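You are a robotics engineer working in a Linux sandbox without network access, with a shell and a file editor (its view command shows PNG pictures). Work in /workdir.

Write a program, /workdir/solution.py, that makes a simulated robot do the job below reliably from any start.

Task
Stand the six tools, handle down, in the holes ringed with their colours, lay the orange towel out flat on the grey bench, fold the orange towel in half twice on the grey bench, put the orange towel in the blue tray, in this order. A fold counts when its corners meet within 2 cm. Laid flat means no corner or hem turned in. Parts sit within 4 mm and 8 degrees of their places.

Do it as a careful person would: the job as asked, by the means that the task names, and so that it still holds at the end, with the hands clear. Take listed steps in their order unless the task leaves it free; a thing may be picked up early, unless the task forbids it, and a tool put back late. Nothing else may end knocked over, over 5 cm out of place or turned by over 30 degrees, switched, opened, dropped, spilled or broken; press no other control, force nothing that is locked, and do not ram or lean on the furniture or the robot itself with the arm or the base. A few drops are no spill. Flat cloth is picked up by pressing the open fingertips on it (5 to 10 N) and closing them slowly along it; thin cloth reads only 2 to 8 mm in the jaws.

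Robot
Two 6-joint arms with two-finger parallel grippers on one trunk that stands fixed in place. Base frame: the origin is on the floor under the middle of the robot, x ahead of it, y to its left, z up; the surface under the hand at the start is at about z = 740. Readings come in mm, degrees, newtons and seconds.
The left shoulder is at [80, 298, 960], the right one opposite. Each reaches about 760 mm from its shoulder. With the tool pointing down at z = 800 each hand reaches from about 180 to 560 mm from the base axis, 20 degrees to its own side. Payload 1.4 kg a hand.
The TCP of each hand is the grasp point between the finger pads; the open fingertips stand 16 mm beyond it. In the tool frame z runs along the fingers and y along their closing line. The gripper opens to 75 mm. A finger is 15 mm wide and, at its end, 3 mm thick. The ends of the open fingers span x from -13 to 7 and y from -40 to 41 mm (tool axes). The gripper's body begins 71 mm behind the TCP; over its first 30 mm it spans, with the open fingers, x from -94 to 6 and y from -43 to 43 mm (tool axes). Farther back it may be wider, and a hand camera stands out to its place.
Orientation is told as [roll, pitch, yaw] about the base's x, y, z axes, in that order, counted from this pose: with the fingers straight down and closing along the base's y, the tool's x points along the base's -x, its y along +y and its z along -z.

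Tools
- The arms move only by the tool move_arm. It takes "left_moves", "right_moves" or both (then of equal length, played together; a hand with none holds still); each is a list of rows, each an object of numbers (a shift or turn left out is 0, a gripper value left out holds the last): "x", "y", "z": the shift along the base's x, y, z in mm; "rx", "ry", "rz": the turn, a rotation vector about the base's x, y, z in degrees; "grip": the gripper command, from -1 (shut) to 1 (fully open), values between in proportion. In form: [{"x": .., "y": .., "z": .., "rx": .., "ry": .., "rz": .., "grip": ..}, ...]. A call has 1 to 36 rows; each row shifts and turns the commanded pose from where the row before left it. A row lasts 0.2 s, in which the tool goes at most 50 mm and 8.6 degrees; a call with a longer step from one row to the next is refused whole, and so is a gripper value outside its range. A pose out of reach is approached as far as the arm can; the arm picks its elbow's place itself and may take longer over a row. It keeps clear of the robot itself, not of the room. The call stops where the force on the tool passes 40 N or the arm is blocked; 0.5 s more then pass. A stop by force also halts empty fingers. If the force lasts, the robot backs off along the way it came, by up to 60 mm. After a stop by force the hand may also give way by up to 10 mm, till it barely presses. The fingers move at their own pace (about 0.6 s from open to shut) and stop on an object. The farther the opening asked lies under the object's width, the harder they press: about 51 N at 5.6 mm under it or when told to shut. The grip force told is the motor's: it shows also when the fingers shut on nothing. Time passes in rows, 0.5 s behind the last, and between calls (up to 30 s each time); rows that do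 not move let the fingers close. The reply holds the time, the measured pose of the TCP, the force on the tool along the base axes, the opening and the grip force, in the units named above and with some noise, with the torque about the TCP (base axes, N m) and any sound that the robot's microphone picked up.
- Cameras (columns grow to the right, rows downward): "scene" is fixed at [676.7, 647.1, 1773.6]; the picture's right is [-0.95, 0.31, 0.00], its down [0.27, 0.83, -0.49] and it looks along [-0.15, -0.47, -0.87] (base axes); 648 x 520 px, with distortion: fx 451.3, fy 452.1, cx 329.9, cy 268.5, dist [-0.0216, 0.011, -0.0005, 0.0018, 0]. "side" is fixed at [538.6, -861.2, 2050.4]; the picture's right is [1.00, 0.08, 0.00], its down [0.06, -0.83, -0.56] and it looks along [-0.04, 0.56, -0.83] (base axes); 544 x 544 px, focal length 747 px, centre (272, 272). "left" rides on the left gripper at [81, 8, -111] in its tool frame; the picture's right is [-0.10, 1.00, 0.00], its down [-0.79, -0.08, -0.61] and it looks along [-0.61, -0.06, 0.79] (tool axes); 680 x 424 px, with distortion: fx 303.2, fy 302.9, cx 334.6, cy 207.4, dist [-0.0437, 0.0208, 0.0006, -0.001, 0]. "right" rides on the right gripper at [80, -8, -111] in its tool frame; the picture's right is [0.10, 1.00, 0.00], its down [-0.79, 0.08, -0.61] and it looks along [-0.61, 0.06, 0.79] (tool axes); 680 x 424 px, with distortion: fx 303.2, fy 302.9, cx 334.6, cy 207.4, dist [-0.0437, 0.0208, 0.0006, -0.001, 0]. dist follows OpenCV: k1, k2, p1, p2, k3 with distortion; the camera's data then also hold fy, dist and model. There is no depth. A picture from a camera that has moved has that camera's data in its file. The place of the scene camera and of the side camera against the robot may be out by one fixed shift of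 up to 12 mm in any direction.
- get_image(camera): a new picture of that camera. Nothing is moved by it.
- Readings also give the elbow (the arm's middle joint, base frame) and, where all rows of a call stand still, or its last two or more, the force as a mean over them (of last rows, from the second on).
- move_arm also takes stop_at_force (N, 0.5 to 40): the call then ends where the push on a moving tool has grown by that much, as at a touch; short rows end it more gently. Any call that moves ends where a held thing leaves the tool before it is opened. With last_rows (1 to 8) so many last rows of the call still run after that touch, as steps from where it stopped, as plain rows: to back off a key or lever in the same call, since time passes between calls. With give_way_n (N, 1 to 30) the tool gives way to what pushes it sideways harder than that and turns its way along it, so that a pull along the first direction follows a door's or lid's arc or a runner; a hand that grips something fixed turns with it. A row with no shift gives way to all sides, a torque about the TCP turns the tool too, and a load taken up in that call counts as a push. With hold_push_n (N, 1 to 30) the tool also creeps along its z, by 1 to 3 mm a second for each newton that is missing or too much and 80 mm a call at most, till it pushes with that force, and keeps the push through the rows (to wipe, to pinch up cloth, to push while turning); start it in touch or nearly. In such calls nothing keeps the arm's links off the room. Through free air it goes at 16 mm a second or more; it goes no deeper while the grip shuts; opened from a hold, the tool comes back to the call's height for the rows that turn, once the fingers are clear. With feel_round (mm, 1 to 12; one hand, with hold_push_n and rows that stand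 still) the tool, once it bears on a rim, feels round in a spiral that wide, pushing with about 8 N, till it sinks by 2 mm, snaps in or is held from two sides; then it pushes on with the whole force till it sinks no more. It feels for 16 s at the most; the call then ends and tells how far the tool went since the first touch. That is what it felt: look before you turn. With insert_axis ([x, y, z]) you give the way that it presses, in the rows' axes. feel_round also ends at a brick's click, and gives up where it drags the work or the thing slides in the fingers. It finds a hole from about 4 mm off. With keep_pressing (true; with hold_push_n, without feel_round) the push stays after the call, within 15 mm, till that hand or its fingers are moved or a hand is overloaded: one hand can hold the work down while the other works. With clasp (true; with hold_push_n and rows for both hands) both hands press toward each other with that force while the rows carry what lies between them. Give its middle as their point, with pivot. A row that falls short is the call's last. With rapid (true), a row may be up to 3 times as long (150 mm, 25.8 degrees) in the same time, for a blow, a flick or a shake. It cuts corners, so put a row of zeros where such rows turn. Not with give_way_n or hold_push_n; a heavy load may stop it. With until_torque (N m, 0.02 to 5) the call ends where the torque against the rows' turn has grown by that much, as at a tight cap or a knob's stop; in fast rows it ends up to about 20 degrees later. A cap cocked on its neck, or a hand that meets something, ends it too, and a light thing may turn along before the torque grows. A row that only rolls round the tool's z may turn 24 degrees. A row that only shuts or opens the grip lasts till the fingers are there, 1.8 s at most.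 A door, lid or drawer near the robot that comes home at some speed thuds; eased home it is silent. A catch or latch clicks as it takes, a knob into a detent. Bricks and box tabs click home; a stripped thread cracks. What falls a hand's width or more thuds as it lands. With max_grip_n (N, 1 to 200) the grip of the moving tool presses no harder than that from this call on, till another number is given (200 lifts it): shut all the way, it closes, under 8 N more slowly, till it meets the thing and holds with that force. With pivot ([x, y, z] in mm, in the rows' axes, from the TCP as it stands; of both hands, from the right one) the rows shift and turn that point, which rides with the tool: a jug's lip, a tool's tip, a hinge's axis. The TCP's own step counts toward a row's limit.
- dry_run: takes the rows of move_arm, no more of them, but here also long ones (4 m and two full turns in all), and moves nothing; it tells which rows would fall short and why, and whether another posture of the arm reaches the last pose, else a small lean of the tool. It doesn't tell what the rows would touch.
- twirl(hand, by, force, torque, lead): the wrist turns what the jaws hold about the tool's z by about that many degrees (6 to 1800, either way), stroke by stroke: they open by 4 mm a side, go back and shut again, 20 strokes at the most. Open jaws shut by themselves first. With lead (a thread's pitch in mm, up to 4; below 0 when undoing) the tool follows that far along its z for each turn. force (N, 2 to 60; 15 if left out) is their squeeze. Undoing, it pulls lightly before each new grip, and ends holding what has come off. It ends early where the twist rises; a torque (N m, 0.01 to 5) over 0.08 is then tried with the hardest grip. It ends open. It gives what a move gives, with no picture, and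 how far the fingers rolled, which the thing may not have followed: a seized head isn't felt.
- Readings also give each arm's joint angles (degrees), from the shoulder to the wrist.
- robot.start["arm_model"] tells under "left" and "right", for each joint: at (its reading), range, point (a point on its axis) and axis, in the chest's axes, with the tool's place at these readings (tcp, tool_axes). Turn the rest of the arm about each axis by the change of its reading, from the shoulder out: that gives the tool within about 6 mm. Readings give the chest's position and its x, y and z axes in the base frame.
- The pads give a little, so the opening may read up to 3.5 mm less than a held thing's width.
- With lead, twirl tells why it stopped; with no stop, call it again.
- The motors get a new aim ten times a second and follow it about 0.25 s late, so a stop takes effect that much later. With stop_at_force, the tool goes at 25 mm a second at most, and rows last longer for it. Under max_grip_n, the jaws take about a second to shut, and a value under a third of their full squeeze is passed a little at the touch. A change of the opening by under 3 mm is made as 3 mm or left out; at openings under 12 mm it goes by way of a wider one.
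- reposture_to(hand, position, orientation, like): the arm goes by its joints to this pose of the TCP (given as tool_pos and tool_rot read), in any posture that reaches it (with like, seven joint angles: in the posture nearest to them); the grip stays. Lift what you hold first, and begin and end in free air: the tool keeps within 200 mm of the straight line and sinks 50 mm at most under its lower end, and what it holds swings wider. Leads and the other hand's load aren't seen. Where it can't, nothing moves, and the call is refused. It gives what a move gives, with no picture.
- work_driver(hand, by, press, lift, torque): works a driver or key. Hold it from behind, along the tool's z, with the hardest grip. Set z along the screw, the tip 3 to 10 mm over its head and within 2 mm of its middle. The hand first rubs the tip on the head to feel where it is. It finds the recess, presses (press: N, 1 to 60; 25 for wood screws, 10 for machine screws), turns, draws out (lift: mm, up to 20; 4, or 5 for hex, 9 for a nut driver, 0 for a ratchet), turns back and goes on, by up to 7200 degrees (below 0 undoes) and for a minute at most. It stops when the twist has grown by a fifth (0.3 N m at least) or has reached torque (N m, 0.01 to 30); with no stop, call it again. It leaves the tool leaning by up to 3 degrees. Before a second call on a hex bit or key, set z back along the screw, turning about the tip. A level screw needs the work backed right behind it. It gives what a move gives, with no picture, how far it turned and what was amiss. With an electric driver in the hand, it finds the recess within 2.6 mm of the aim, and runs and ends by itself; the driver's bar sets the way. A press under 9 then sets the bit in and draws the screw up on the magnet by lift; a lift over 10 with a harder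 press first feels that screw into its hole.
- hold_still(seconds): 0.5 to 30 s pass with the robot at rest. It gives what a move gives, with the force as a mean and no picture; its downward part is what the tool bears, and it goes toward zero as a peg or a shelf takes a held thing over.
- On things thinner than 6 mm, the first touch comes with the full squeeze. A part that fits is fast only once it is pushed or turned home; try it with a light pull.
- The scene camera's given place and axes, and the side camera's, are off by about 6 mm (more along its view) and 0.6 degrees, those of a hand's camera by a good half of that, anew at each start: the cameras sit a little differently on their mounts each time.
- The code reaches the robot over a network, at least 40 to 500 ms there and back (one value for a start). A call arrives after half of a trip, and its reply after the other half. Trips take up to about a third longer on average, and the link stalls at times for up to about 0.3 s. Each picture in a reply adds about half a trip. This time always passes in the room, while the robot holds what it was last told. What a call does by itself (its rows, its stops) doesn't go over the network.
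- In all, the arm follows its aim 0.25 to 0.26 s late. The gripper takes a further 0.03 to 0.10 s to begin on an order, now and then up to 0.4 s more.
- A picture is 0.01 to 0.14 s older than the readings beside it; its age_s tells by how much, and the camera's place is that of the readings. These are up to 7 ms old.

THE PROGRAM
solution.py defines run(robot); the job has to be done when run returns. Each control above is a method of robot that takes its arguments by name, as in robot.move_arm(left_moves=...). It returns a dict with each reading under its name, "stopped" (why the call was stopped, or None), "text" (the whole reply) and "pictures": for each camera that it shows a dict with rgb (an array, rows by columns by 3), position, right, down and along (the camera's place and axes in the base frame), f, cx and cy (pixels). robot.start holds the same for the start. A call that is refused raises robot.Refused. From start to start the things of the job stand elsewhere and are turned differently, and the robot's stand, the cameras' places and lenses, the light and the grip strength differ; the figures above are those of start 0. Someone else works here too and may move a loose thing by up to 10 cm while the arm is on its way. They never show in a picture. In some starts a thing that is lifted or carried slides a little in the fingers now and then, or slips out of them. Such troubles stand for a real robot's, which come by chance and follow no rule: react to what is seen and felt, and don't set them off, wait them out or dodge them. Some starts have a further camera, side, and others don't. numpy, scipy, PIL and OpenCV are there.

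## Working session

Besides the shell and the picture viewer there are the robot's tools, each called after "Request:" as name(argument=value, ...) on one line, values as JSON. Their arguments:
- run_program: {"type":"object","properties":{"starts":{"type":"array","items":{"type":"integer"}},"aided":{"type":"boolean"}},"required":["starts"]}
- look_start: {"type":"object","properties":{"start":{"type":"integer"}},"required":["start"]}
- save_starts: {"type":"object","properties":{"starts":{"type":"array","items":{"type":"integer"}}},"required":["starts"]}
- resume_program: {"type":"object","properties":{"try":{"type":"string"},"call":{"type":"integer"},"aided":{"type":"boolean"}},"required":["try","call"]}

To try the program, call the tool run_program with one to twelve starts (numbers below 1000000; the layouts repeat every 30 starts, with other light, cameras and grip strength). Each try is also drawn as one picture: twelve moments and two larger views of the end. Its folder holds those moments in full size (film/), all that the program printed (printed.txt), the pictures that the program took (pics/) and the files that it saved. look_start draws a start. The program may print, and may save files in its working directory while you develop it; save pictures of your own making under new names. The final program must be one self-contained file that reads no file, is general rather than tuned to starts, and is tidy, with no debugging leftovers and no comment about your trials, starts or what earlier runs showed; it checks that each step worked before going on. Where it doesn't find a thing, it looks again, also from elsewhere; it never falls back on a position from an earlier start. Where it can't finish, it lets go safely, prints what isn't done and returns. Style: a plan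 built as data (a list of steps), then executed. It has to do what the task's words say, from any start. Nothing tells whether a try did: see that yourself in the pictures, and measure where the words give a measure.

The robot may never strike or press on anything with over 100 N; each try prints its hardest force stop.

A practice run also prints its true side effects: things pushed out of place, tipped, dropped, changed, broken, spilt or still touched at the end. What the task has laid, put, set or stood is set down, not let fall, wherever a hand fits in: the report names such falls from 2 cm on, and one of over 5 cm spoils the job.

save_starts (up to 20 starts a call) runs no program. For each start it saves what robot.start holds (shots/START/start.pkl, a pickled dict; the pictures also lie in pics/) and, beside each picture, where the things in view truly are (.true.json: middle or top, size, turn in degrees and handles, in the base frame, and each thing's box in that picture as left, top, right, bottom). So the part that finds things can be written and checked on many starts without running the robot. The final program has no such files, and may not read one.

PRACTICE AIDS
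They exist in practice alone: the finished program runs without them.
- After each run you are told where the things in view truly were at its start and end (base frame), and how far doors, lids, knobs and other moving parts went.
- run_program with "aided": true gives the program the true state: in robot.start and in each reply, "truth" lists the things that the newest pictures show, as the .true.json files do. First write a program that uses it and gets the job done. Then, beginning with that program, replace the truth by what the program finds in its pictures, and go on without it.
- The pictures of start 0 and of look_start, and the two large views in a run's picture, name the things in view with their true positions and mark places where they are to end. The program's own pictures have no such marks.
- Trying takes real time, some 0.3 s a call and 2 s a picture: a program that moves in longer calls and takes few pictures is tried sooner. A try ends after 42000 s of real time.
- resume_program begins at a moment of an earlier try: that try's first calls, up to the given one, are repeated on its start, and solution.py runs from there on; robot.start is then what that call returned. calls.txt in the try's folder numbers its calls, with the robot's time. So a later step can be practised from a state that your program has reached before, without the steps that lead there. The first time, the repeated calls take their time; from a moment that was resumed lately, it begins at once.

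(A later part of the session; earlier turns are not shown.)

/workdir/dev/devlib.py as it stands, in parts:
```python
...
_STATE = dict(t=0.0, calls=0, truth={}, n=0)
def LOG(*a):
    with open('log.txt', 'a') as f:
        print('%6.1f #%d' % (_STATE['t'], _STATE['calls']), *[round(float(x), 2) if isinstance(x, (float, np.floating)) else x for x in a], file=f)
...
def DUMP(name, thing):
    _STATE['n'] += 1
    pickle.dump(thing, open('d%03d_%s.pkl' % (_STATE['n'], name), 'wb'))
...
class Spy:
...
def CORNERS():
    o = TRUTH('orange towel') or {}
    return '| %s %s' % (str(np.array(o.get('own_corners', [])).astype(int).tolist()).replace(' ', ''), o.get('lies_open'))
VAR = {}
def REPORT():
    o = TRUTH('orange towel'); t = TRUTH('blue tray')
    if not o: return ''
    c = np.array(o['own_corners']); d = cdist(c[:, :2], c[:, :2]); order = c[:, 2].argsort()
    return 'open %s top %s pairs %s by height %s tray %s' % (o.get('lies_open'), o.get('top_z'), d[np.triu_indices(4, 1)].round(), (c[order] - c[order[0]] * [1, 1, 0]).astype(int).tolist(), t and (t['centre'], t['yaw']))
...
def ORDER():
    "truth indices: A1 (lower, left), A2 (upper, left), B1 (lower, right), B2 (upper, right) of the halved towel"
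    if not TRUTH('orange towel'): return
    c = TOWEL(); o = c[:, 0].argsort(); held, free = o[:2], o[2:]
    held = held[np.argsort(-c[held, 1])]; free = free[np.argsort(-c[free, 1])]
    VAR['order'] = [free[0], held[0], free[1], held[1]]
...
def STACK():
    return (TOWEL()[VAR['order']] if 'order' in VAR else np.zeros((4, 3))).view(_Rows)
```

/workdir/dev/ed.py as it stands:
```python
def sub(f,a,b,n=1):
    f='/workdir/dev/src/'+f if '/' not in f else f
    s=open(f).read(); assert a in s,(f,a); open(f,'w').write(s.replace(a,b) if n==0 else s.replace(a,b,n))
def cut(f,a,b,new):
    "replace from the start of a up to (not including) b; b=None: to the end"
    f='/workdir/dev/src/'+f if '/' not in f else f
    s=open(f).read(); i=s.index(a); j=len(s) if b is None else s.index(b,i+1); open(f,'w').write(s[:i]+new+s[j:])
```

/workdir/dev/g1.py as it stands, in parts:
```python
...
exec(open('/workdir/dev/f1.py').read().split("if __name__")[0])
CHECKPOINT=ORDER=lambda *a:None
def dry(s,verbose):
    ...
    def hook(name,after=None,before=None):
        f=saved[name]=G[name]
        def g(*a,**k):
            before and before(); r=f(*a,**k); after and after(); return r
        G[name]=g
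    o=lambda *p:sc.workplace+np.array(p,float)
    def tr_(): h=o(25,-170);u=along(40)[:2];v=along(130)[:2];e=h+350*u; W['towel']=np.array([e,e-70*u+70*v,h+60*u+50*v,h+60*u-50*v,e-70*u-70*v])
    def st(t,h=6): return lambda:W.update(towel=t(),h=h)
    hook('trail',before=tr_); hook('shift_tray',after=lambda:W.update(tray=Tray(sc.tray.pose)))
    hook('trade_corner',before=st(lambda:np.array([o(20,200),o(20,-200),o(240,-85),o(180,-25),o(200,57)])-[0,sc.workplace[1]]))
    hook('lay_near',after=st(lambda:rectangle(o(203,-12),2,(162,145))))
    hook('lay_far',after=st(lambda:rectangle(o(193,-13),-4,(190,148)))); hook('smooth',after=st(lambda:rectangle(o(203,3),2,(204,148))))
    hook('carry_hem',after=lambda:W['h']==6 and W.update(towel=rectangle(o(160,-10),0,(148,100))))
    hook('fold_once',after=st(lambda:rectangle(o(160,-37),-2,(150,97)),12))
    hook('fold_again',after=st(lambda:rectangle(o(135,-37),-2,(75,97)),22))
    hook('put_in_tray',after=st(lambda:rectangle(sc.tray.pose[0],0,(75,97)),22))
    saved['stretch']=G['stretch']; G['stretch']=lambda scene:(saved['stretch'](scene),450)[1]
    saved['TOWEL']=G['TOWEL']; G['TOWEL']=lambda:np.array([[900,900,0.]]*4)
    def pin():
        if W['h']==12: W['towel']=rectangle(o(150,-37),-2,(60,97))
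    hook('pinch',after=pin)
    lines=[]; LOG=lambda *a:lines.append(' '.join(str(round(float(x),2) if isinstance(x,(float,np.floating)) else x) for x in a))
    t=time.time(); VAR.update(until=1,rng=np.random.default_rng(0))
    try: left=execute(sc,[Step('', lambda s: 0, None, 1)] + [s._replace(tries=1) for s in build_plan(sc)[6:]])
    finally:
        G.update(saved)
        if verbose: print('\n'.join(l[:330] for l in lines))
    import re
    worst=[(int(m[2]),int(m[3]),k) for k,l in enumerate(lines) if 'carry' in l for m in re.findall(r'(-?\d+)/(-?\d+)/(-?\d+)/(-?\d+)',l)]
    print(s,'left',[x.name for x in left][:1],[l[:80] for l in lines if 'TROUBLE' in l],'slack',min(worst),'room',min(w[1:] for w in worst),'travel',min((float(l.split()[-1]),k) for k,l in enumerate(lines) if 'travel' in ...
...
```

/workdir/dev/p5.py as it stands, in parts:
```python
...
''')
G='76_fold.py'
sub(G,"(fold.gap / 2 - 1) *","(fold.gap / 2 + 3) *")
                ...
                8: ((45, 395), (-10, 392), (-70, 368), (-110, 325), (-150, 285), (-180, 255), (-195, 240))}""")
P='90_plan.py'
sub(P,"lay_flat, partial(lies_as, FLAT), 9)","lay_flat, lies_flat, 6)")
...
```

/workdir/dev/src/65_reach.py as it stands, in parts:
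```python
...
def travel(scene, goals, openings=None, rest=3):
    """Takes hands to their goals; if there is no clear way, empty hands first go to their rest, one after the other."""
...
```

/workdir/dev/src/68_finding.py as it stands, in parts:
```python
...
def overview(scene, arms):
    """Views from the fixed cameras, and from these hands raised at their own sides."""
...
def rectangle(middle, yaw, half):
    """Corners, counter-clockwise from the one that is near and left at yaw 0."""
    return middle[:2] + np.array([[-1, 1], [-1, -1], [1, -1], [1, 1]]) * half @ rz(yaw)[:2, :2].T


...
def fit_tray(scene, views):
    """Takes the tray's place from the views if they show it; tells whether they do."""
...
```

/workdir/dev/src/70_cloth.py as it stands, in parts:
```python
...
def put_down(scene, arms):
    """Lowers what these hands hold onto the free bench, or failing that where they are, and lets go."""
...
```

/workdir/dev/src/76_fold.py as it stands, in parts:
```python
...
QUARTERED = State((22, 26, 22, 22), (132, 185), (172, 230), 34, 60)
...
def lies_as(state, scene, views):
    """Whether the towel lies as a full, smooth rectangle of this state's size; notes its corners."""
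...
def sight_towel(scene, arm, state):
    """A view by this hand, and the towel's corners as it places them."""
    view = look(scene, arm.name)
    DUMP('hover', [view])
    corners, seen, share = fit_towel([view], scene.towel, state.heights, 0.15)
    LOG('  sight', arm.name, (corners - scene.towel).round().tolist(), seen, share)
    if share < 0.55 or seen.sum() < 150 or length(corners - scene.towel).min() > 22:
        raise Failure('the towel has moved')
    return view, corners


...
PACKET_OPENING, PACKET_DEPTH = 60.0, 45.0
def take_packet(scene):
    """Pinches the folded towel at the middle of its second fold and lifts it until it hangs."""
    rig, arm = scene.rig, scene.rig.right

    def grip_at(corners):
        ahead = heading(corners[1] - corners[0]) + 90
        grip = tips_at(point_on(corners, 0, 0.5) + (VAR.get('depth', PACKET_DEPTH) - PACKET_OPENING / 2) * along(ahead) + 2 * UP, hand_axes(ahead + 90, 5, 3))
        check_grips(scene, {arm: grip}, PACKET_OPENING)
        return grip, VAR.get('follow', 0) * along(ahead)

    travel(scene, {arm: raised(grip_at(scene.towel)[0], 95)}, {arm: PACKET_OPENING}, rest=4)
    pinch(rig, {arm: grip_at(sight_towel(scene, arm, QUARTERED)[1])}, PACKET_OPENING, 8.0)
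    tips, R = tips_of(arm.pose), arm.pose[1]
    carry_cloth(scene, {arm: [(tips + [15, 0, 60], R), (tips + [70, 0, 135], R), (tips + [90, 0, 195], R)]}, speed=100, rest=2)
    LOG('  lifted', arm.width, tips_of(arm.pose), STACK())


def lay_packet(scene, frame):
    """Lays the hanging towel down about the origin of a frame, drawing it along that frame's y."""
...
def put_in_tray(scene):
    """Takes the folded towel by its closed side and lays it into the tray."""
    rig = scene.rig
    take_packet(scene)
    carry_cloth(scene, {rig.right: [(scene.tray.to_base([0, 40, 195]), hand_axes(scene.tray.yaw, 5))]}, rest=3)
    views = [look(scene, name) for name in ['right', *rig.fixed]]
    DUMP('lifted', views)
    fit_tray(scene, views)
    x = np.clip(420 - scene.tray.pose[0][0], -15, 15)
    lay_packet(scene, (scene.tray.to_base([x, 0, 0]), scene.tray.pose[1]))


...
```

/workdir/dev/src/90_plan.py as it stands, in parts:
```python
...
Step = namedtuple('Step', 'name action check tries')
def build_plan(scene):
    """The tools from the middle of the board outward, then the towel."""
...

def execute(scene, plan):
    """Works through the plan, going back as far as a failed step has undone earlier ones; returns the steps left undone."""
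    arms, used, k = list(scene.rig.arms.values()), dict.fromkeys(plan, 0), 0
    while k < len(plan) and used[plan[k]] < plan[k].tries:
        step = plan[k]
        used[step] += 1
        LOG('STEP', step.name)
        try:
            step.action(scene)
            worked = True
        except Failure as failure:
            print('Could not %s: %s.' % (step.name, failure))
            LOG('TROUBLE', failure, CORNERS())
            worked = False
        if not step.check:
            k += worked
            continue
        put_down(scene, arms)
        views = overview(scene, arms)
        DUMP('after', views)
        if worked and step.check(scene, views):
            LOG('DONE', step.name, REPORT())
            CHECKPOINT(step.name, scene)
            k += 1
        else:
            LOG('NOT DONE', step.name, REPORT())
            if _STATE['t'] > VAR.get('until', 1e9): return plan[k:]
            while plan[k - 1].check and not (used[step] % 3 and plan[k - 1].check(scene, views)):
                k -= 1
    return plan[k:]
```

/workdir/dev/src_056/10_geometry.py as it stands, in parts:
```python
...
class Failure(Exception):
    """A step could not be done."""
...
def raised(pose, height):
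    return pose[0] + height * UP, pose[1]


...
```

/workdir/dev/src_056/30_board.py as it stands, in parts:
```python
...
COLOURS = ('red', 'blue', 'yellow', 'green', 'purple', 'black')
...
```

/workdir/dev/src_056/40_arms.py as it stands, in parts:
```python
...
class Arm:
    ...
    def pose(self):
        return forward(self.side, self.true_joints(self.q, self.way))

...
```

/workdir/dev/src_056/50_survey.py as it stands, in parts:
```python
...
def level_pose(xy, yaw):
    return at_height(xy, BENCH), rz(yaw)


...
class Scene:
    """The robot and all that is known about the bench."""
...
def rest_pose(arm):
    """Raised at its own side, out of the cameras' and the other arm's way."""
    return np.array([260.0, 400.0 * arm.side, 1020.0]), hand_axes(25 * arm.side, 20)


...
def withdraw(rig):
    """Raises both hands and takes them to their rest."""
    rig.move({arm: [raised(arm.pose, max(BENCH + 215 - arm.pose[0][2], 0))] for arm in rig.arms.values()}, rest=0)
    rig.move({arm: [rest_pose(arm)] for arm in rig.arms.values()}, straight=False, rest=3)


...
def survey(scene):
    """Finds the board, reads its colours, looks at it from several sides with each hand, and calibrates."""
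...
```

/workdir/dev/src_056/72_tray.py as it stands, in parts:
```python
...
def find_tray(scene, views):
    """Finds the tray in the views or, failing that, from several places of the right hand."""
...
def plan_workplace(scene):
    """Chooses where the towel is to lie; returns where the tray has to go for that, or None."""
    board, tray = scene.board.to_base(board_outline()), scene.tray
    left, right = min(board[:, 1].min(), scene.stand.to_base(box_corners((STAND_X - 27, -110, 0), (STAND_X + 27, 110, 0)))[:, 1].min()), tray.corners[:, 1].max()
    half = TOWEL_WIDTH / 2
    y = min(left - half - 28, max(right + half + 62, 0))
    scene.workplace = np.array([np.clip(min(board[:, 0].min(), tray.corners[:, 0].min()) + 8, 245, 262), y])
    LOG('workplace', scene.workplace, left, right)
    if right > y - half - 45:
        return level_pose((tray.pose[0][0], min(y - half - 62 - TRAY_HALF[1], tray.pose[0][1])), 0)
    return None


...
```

```bash
cd /workdir/dev; cat > /tmp/e.py <<'E'
from ed import *
sub('76_fold.py',"if share < 0.55 or seen.sum() < 150 or length","if share < 0.55 or seen[0] < 40 or seen.sum() < 120 or length")
sub('76_fold.py',"""    DUMP('lifted', views)
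    fit_tray(scene, views)
""","""    DUMP('lifted', views)
    find_tray(scene, views)
""")
cut('90_plan.py','def execute(',None,'''def execute(scene, plan):
    """Works through the plan, going back as far as a failed step has undone earlier ones; returns the steps left undone."""
    arms, used, k, missed = list(scene.rig.arms.values()), dict.fromkeys(plan, 0), 0, 0
    while k < len(plan) and used[plan[k]] < plan[k].tries:
        step = plan[k]
        used[step] += 1
        LOG('STEP', step.name)
        try:
            step.action(scene)
            worked = True
        except Failure as failure:
            print('Could not %s: %s.' % (step.name, failure))
            LOG('TROUBLE', failure, CORNERS())
            worked = False
        if not step.check:
            k += worked
            continue
        put_down(scene, arms)
        views = overview(scene, arms)
        DUMP('after', views)
        if worked and step.check(scene, views):
            LOG('DONE', step.name, REPORT(), STACK())
            CHECKPOINT(step.name, scene)
            k, missed = k + 1, 0
        else:
            LOG('NOT DONE', step.name, REPORT(), STACK())
            if _STATE['t'] > VAR.get('until', 1e9): return plan[k:]
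            missed += 1
            while plan[k - 1].check and not (missed < 4 and plan[k - 1].check(scene, views)):
                k -= 1
    return plan[k:]
''')
cut('./g1.py',"    hook('carry_hem'","    saved['stretch']",'''    def apex(): W['towel']=rectangle(o(150,2),1,(60,149)) if W['h']==6 else rectangle(o(150,0),-2,(58,102))
    hook('take_hem',after=apex)
    hook('fold_over',after=lambda:W.update(towel=rectangle(o(106,-4),-2,(102,154)),h=12) if W['h']==6 else W.update(towel=rectangle(o(133,0),-2,(77,102)),h=22))
    hook('turn_towel',after=st(lambda:rectangle(o(160,0),-2,(154,102)),12))
    hook('put_in_tray',after=st(lambda:rectangle(sc.tray.pose[0],0,(102,77)),22))
''')
cut('./g1.py',"    def pin():","    lines=[]","")
sub('./g1.py',"if 'carry' in l for","if 'carry' in l or 'stages' in l for")
sub('./g1.py',"CHECKPOINT=ORDER=","CHECKPOINT=ORDER=")
E
PYTHONPATH=. python3 /tmp/e.py; python3 g1.py 1 4 | tail -75 | cut -c1-250; cat layouts.py | head -30
```

```text
  shut [-5.8  3.1 -3.2] [0.4 0.2 0.5] 4 [-6.  -3.5 -3.7] [-0.4 -0.1  0.2] 4 | [] None
  held [  9.3 -17.7  -3.2] 4 [ 8.9 17.7 -3.7] 4 | [[0.0,0.0,0.0],[0.0,0.0,0.0],[0.0,0.0,0.0],[0.0,0.0,0.0]]
   carry {'l': '-88/7/37/47 -88/7/32/47 -88/7/10/48 -88/7/29/48', 'r': '91/8/42/47 91/7/32/47 91/7/10/48 91/7/29/48'}
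  apex left 4 [[475.0, -132.0], [469.0, 166.0]] [[-3.0, -1.0], [1.0, 2.0]] [312. 128. 312. 128.] 1.0 lack [0.9 1.8] | [] None
  apex right 4 [[475.0, -133.0], [469.0, 164.0]] [[-3.0, -2.0], [1.0, 1.0]] [304. 128. 304. 128.] 1.0 lack [1.5 0.7] | [] None
   carry {'l': '-88/7/28/47 -88/7/38/57 -88/7/46/65', 'r': '91/8/28/47 91/8/38/57 91/8/45/65'}
  corner left 3 [469.2 165.7] [0.4 0.8] [ 0.  0. 88. 96.] 1.0
  corner right 2 [ 475.2 -133.5] [ 0.3 -0.8] [ 0. 88. 88.  0.] 1.0
   carry {'l': '-88/7/48/52', 'r': '91/8/47/52'}
  before [-0.  0. 16.] 4 [-0. -0. 16.] 4 | [[0.0,0.0,0.0],[0.0,0.0,0.0],[0.0,0.0,0.0],[0.0,0.0,0.0]]
  down [431.8 135.2] [-0.  0. 16.] 4 [ 437.2 -130.6] [-0. -0. 16.] 4 gap 262.07 265.85 | [[0.0,0.0,0.0],[0.0,0.0,0.0],[0.0,0.0,0.0],[0.0,0.0,0.0]]
   carry {'l': '-88/7/39/70 -88/7/27/78', 'r': '91/7/38/58 91/7/25/66'}
   travel 70 0 48.01 66.01
  slab [[271, 166], [261, -141], [464, -147], [474, 158]] [204. 307. 204. 306.] 0.99 lack [0.8 1.2 0.8 0.9] creased 0.0 | [] None
  slab [[271, 166], [261, -141], [464, -147], [474, 158]] [203. 307. 203. 307.] 1.0 lack [0.3 0.9 0.8 0.9] creased 0.0 | [] None
DONE fold the towel in half  | [[0.0,0.0,0.0],[0.0,0.0,0.0],[0.0,0.0,0.0],[0.0,0.0,0.0]]
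STEP turn the towel lengthwise
  TURN 92.0 [54.8  4. ] 43.0 | [[0.0,0.0,0.0],[0.0,0.0,0.0],[0.0,0.0,0.0],[0.0,0.0,0.0]]
   stages {'l': '-47/0/31/34 -31/0/35/43 -16/0/39/38 -1/0/43/37 14/0/46/41 29/0/49/49 45/0/43/42', 'r': '-47/0/32/34 -31/0/52/43 -16/0/48/38 -1/0/42/37 14/0/35/41 29/0/25/49 45/7/29/42'}
   travel 70 0 15.95 33.95
  pressed 1.5 l [-1.3  0.4 -6.3] [0.4 0.2 0.5] r [-1.2 -2.5 -4.8] [-0.4 -0.1  0.2] | [] None
  slid l miss [ 1.1 -0.6  4. ] [0.4 0.2 0.5] r miss [1.  2.  2.8] [-0.4 -0.1  0.2] | [] None
  slid l miss [ 0.2 -0.4  3.7] [0.4 0.2 0.5] r miss [0.2 0.2 3.1] [-0.4 -0.1  0.2] | [] None
  slid l miss [-0.  -0.4  3.4] [0.4 0.2 0.5] r miss [ 0.1 -0.3  3.5] [-0.4 -0.1  0.2] | [] None
  slid l miss [ 0.1 -0.4  3.2] [0.4 0.2 0.5] r miss [ 0.1 -0.4  4.1] [-0.4 -0.1  0.2] | [] None
  slid l miss [ 0.2 -0.5  3.1] [0.4 0.2 0.5] r miss [ 0.2 -0.4  4.7] [-0.4 -0.1  0.2] | [] None
  slid l miss [ 0.4 -0.6  3.1] [0.4 0.2 0.5] r miss [1.7 0.5 5.2] [-0.4 -0.1  0.2] | [] None
   carry {'l': '44/0/39/101 44/0/51/63', 'r': '44/7/27/72 44/0/22/60'}
   carry {'l': '44/0/28/137', 'r': '44/7/18/108'}
   travel 70 0 89.89 107.89
  slab [[272, 120], [265, -83], [571, -93], [578, 109]] [307. 204. 307. 203.] 1.0 lack [0.2 0.9 0.9 0.9] creased 0.0 | [] None
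DONE turn the towel lengthwise  | [[0.0,0.0,0.0],[0.0,0.0,0.0],[0.0,0.0,0.0],[0.0,0.0,0.0]]
STEP fold the towel in half again
   travel 70 0 7.35 25.35
  sight left [[-0.0, 1.0], [0.0, 10.0], [0.0, 9.0], [0.0, 1.0]] [232. 256.  88. 216.] 1.0
  corner left 0 [272.  120.9] [0.1 0.1] [96.  0.  0. 88.] 1.0
  sight right [[-0.0, -1.0], [-0.0, -1.0], [1.0, -2.0], [-0.0, -0.0]] [232. 208.  80. 256.] 1.0
  corner right 1 [264.8 -84.8] [0. 0.] [96. 88.  0.  0.] 1.0
  low [-0.  0.  3.] [0.4 0.2 0.5] [-0. -0.  3.] [-0.4 -0.1  0.2]
  shut [-17.4  14.8 -11.3] [0.4 0.2 0.5] 4 [-17.3 -17.3 -12.8] [-0.4 -0.1  0.2] 4 | [] None
  held [ 15.1  -6.8 -11.3] 4 [ 16.3   3.1 -12.8] 4 | [[0.0,0.0,0.0],[0.0,0.0,0.0],[0.0,0.0,0.0],[0.0,0.0,0.0]]
   carry {'l': '-91/20/37/69 -91/21/43/69 -91/21/42/69', 'r': '88/21/39/69 88/21/45/69 88/21/44/69'}
  apex left 4 [[466.0, -84.0], [474.0, 113.0]] [[-7.0, 9.0], [-6.0, 3.0]] [224. 128. 224. 128.] 1.0 lack [0.2 1.5] | [] None
  apex right 4 [[466.0, -92.0], [474.0, 112.0]] [[-7.0, 1.0], [-6.0, 2.0]] [224. 128. 224. 128.] 1.0 lack [1.7 0.2] | [] None
   carry {'l': '-92/21/44/60 -89/25/28/60', 'r': '87/21/47/60 84/25/33/60'}
  corner left 3 [474.  113.8] [-0.  1.] [ 0.  0. 88. 88.] 1.0
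  corner right 2 [465.7 -92. ] [-0.3 -4.3] [ 0. 88. 96.  0.] 1.0
   carry {'l': '-89/25/25/51', 'r': '84/25/30/51'}
  before [-0.  0. 22.] 4 [-0. -0. 22.] 4 | [[0.0,0.0,0.0],[0.0,0.0,0.0],[0.0,0.0,0.0],[0.0,0.0,0.0]]
  down [442.8 109.3] [-0.  0. 22.] 4 [434.8 -88.7] [-0. -0. 22.] 4 gap 195.95 198.12 | [[0.0,0.0,0.0],[0.0,0.0,0.0],[0.0,0.0,0.0],[0.0,0.0,0.0]]
   carry {'l': '-89/25/13/63 -91/25/16/76', 'r': '84/25/18/63 86/26/21/76'}
   travel 70 0 58.55 76.55
  slab [[322, 118], [315, -86], [467, -90], [475, 111]] [153. 205. 154. 203.] 1.0 lack [0.4 1.  1.  0.6] creased 0.0 | [] None
DONE fold the towel in half again  | [[0.0,0.0,0.0],[0.0,0.0,0.0],[0.0,0.0,0.0],[0.0,0.0,0.0]]
STEP put the towel in the tray
   travel 70 0 -0.0 -10.59
  sight right [[-0.0, -0.0], [-0.0, 0.0], [1.0, 0.0], [0.0, 1.0]] [192.   0. 176. 120.] 1.0
  low [-0. -0.  3.] [-0.4 -0.1  0.2]
  shut [ -8.3  -7.6 -18.7] [-0.4 -0.1  0.2] 4 | [] None
   carry {'r': '87/5/33/78 88/9/26/154 88/9/8/147'}
  lifted 4 [415.    7.5 918.4] | [[0.0,0.0,0.0],[0.0,0.0,0.0],[0.0,0.0,0.0],[0.0,0.0,0.0]]
   carry {'r': '60/7/17/153 32/6/18/159 4/5/17/165'}
   tray rss [ 430.8 -328.2] 4.07 [296. 336. 296. 344.] 0.99
   carry {'r': '4/4/16/165 4/4/15/165'}
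  in 4 [ -0. -85. 195.] [[-396.0, 358.0, -740.0], [-396.0, 358.0, -740.0], [-396.0, 358.0, -740.0], [-396.0, 358.0, -740.0]]
   carry {'r': '4/5/26/115 4/4/33/85 4/4/45/82 4/4/53/44 4/4/54/29'}
  in 4 [-0. 70. 16.] [[-396.0, 358.0, -740.0], [-396.0, 358.0, -740.0], [-396.0, 358.0, -740.0], [-396.0, 358.0, -740.0]]
   carry {'r': '4/4/35/86'}
   travel 70 0 68.01 86.01
   tray rs [ 430.9 -328.3] 3.93 [264. 248. 264. 344.] 0.99
   tray r [ 431.3 -327.9] 4.01 [136. 200. 240. 200.] 1.0
  in tray 30752 -39.98 [ 431.3 -327.9  740. ] 4.04 | [] None
DONE put the towel in the tray  | [[0.0,0.0,0.0],[0.0,0.0,0.0],[0.0,0.0,0.0],[0.0,0.0,0.0]]
STEP put the tray back
4 left [] [] slack (6, 61, 50) room (27, 45) travel (-10.59, 162) 31
import json,glob,numpy as np
def rect(c,yaw,half):
    a=np.radians(yaw);R=np.array([[np.cos(a),-np.sin(a)],[np.sin(a),np.cos(a)]])
    return np.array(c[:2])+np.array([[1,1],[1,-1],[-1,-1],[-1,1]])*half@R.T
def things(s):
    d={}
    for f in sorted(glob.glob(f'/workdir/shots/{s}/pics/000_*.true.json')):
        for o in json.load(open(f))['things']: d[o['name']]=o
    return d
if __name__=='__main__':
  for s in range(10,20):
    d=things(s)
    b=d['tool board'];B=rect(b['centre'],b['yaw'],[110,170]);tr=d['blue tray'];T=rect(tr.get('centre',tr.get('top')),tr['yaw'],[120,150])
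    st=d['tool stand'];S=rect(st['centre'],st['yaw'],[104,27]);be=d.get('grey bench');E=rect(be['top'],be['yaw'],np.array(be['size'])/2) if be else np.zeros((4,2))
    k=S[:,1].argsort()[:2]
    print(s,'board miny',B[B[:,1].argmin()].round(),'minx',B[:,0].min().round(),'stand end',S[k].mean(0).round(),'tray maxy',T[T[:,1].argmax()].round(),'x',T[:,0].min().round(),'gap',(B[:,1].min()-T[:,1].max()).round(),'bench x',E[:,0].min().round(),E[:,0].max().round(),'y',E[:,1].min().round(),'A',d['orange towel']['own_corners'][2])
```

```bash
cd /workdir/dev; cat > /tmp/e.py <<'E'
from ed import *
sub('76_fold.py',"travel(scene, {arm: raised(grip_at(scene.towel)[0], 95)}, {arm: PACKET_OPENING}, rest=4)","travel(scene, {arm: raised(grip_at(scene.towel)[0], 95), rig.left: rest_pose(rig.left)}, {arm: PACKET_OPENING}, rest=4)")
E
PYTHONPATH=. python3 /tmp/e.py; sed -i 's/range(10,20)/range(20)/' layouts.py; python3 layouts.py
```

```text
0 board miny [328. 129.] minx 305.0 stand end [632. 168.] tray maxy [ 654. -140.] x 354.0 gap 269.0 bench x 205.0 855.0 y -470.0 A [629.0, -75.0, 748.0]
1 board miny [642.  96.] minx 306.0 stand end [609. 108.] tray maxy [ 649. -229.] x 349.0 gap 325.0 bench x 205.0 855.0 y -520.0 A [628.0, -125.0, 747.0]
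2 board miny [560. 136.] minx 220.0 stand end [527. 143.] tray maxy [ 361. -281.] x 353.0 gap 417.0 bench x 205.0 855.0 y -570.0 A [628.0, -175.0, 747.0]
3 board miny [545. 118.] minx 208.0 stand end [512. 130.] tray maxy [ 418. -250.] x 410.0 gap 368.0 bench x 155.0 805.0 y -570.0 A [578.0, -175.0, 747.0]
4 board miny [316. 220.] minx 304.0 stand end [621. 241.] tray maxy [ 572. -198.] x 273.0 gap 418.0 bench x 205.0 855.0 y -470.0 A [628.0, -75.0, 747.0]
5 board miny [529. 126.] minx 189.0 stand end [496. 135.] tray maxy [ 234. -185.] x 213.0 gap 312.0 bench x 155.0 805.0 y -470.0 A [579.0, -75.0, 747.0]
6 board miny [624. 185.] minx 285.0 stand end [590. 194.] tray maxy [ 363. -194.] x 359.0 gap 379.0 bench x 155.0 805.0 y -470.0 A [578.0, -75.0, 747.0]
7 board miny [293. 139.] minx 262.0 stand end [595. 188.] tray maxy [ 223. -190.] x 185.0 gap 329.0 bench x 155.0 805.0 y -520.0 A [578.0, -125.0, 747.0]
8 board miny [557.  86.] minx 238.0 stand end [526. 104.] tray maxy [ 338. -178.] x 321.0 gap 264.0 bench x 205.0 855.0 y -520.0 A [628.0, -124.0, 747.0]
9 board miny [380.  98.] minx 305.0 stand end [666. 209.] tray maxy [ 565. -190.] x 271.0 gap 288.0 bench x 205.0 855.0 y -520.0 A [628.0, -125.0, 747.0]
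10 board miny [259. 221.] minx 247.0 stand end [564. 243.] tray maxy [ 521. -137.] x 234.0 gap 359.0 bench x 155.0 805.0 y -470.0 A [578.0, -75.0, 747.0]
11 board miny [609. 132.] minx 272.0 stand end [575. 142.] tray maxy [ 718. -181.] x 419.0 gap 313.0 bench x 0.0 0.0 y 0.0 A [629.0, -74.0, 747.0]
12 board miny [227. 143.] minx 223.0 stand end [533. 154.] tray maxy [ 559. -117.] x 260.0 gap 260.0 bench x 155.0 805.0 y -470.0 A [578.0, -74.0, 747.0]
13 board miny [569. 162.] minx 238.0 stand end [537. 175.] tray maxy [ 310. -151.] x 289.0 gap 313.0 bench x 155.0 805.0 y -470.0 A [578.0, -75.0, 747.0]
14 board miny [237. 163.] minx 233.0 stand end [543. 175.] tray maxy [ 174. -241.] x 132.0 gap 404.0 bench x 105.0 755.0 y -570.0 A [528.0, -175.0, 747.0]
15 board miny [238. 181.] minx 226.0 stand end [542. 203.] tray maxy [ 735. -215.] x 435.0 gap 397.0 bench x 205.0 855.0 y -520.0 A [628.0, -125.0, 747.0]
16 board miny [665. 151.] minx 325.0 stand end [631. 159.] tray maxy [ 567. -178.] x 267.0 gap 329.0 bench x 255.0 905.0 y -470.0 A [678.0, -74.0, 747.0]
17 board miny [527. 136.] minx 187.0 stand end [493. 143.] tray maxy [ 261. -250.] x 211.0 gap 387.0 bench x 155.0 805.0 y -570.0 A [578.0, -175.0, 747.0]
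18 board miny [592. 108.] minx 255.0 stand end [559. 119.] tray maxy [ 696. -213.] x 399.0 gap 321.0 bench x 205.0 855.0 y -520.0 A [628.0, -125.0, 747.0]
19 board miny [359. 110.] minx 332.0 stand end [662. 154.] tray maxy [ 524. -172.] x 234.0 gap 282.0 bench x 205.0 855.0 y -520.0 A [628.0, -125.0, 747.0]
```

```bash
cd /workdir/dev; python3 v.py 056 46 | cut -c1-600; grep -n "workplace\|low\|shut" ../runs/056_start46/log.txt | tail -14 | cut -c1-220; (python3 g1.py 0 8 5 16 > /tmp/o1 2>&1 &) ; python3 g1.py 0 1 17 3; sleep 5; cat /tmp/o1
```

```text
46: tray |0.29 R2:12/f0.21/w3.0 trail390 L0:52/f0.19/w5.9 S470>455 flaps L3:2/f0.17/w4.0 A2(75,72 w296 z12 75%) |0.75 L0:4/f0.02/w3.3 R1:6/f0.10/w3.0 T3(422,426 w294 z3 99%) |1.0 <DONE #154 t282 1.0 748.0 [291. 504. 412. 414. 508. 294.]>
    pinch/w6.9,3.6 <NOT #180 t334 0.48 769.0 [283. 268.  28.  25. 308. 292.]>
    |0.48 pinch/w5.9 trail151 L2:38/f0.30/w2.0 S285>276 S380>302 trail381 R3:30/f0.12/w4.6 S470>457 flaps L2:82/f0.80/w4.6 A2(90,108 w298 z8 64%) |0.68 L1:2/f0.08/w4.0 R0:7/f0.05/w3.6 T3(414,356 w297 z8 88%) |0.89 !it does not come to lie flat! <NOT #291 t556 0.89 769.0 [288. 490. 348. 394. 454. 298.]>
158: 350.6 #190   low [ 0.8 -1.1  4.9] [-0.1 -0.1  4.3]
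159: 354.0 #191   shut [-0.6 -3.5  3.7] [-3.7 -2.7  6.2] 5.9 | [[317,50,766],[594,23,756],[577,5,743],[291,37,743]] 0.44
172: 384.8 #205   low [ 2.  -3.  10.7] [-0.1 -0.2  4.2]
173: 388.2 #206   shut [ 3.3 -3.7  8.8] [ 0.5 -1.2  7. ] 2.0 | [[214,-136,850],[396,-86,760],[406,-55,743],[327,-186,743]] 0.24
192: 430.9 #226   low [-0.8  1.4  3.6] [1.1 0.9 1.5]
193: 434.2 #227   shut [ 0.5 -1.8 -0.4] [4.5 1.6 4.4] 4.6 | [[374,124,743],[269,152,934],[391,26,743],[530,-116,741]] 0.43
208: 465.1 #245   low [ 1.1 -0.9  6.3] [-4.7  4.6  2.4]
209: 468.4 #246   shut [ 2.3 -2.4  4.9] [ 4.4 -4.7  5. ] 4.6 | [[377,-2,743],[233,157,667],[468,-114,743],[265,-225,815]] 0.49
221: 494.2 #258 workplace [262.  -17.5] 159.52 -226.35
231: 506.1 #263   low [-0.7  1.7  4.1] [0.3 1.  5.1]
232: 509.4 #264   shut [3.5 0.9 3.3] [-3.2  1.9  6.3] 4.0 | [[365,-219,748],[374,51,744],[570,127,749],[652,-149,743]] 0.67
237: 525.4 #273   low [-1.7 -0.6  1.8] [-1.1 -0.1  3. ]
238: 528.8 #274   shut [3.2 0.4 0.4] [-1.9 -3.2  5.6] 3.6 | [[387,-205,750],[383,41,786],[571,125,749],[643,-154,743]] 0.64
250: 553.5 #286 workplace [262.  -17.5] 159.52 -228.38
1 left [] [] slack (6, 113, 83) room (29, 52) travel (15.04, 100) 35
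17 left [] [] slack (6, 60, 48) room (9, 88) travel (9.27, 158) 32
3 left [] [] slack (6, 71, 41) room (8, 164) travel (-6.34, 100) 33
```

```bash
cd /workdir/dev; cat /tmp/o1; sed -i 's/+ 8, 245, 262), y\])/+ 8, 245, 272), y])/' src/72_tray.py; grep -n "245, 27" src/72_tray.py; cat > t9.py <<'E'
def carries(scene):
    rig = scene.rig; r = VAR['rng']; arms = [rig.left, rig.right]
    for n in range(2):
        VAR.update(follow=int(r.choice([0, 15])), depth=int(r.choice([45, 52])), end=70)
        LOG('CARRY', VAR['follow'], VAR['depth'], STACK())
        take_packet(scene)
        lay_packet(scene, level_pose(scene.workplace + [125, 0], 90))
        views = overview(scene, arms); DUMP('carried', views)
        LOG('CARRIED', STACK())
        if not lies_as(QUARTERED, scene, views): raise Failure('not quartered')
    VAR.update(follow=int(r.choice([0, 15])), depth=int(r.choice([45, 52])), end=70)
    LOG('CARRY', VAR['follow'], VAR['depth'], STACK())
    put_in_tray(scene)
def run(robot):
    robot = Spy(robot)
    scene = Scene(robot); rig = scene.rig
    survey(scene)
    scene.stand.filled = set(COLOURS); scene.board.lying = {}
    withdraw(rig)
    CHECKPOINT('surveyed', scene)
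    r = np.random.default_rng(int(abs(robot.start['left_tool_pos'][0] * 10 + robot.start['right_tool_pos'][1] * 1000)))
    VAR.update(until=430, rng=r, twist=float(r.choice([0, 0.6])))
    LOG(VAR)
    plan = build_plan(scene)[6:-1]
    plan[4] = plan[4]._replace(action=carries)
    left = execute(scene, [Step('', lambda s: 0, None, 1)] + plan)
    LOG('LEFT', [s.name for s in left])
E
python3 g1.py 0 16; ./build.sh dev/t9.py; rm -rf src_057; cp -r src src_057
```

```text
8 left [] [] slack (6, 51, 52) room (13, 57) travel (16.39, 165) 35
5 left [] [] slack (6, 179, 24) room (9, 57) travel (3.37, 100) 36
16 left [] [] slack (6, 56, 57) room (28, 52) travel (13.63, 100) 35
63:    scene.workplace = np.array([np.clip(min(board[:, 0].min(), tray.corners[:, 0].min()) + 8, 245, 272), y])
16 left [] [] slack (6, 89, 55) room (29, 179) travel (12.97, 100) 33
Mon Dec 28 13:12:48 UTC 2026
```

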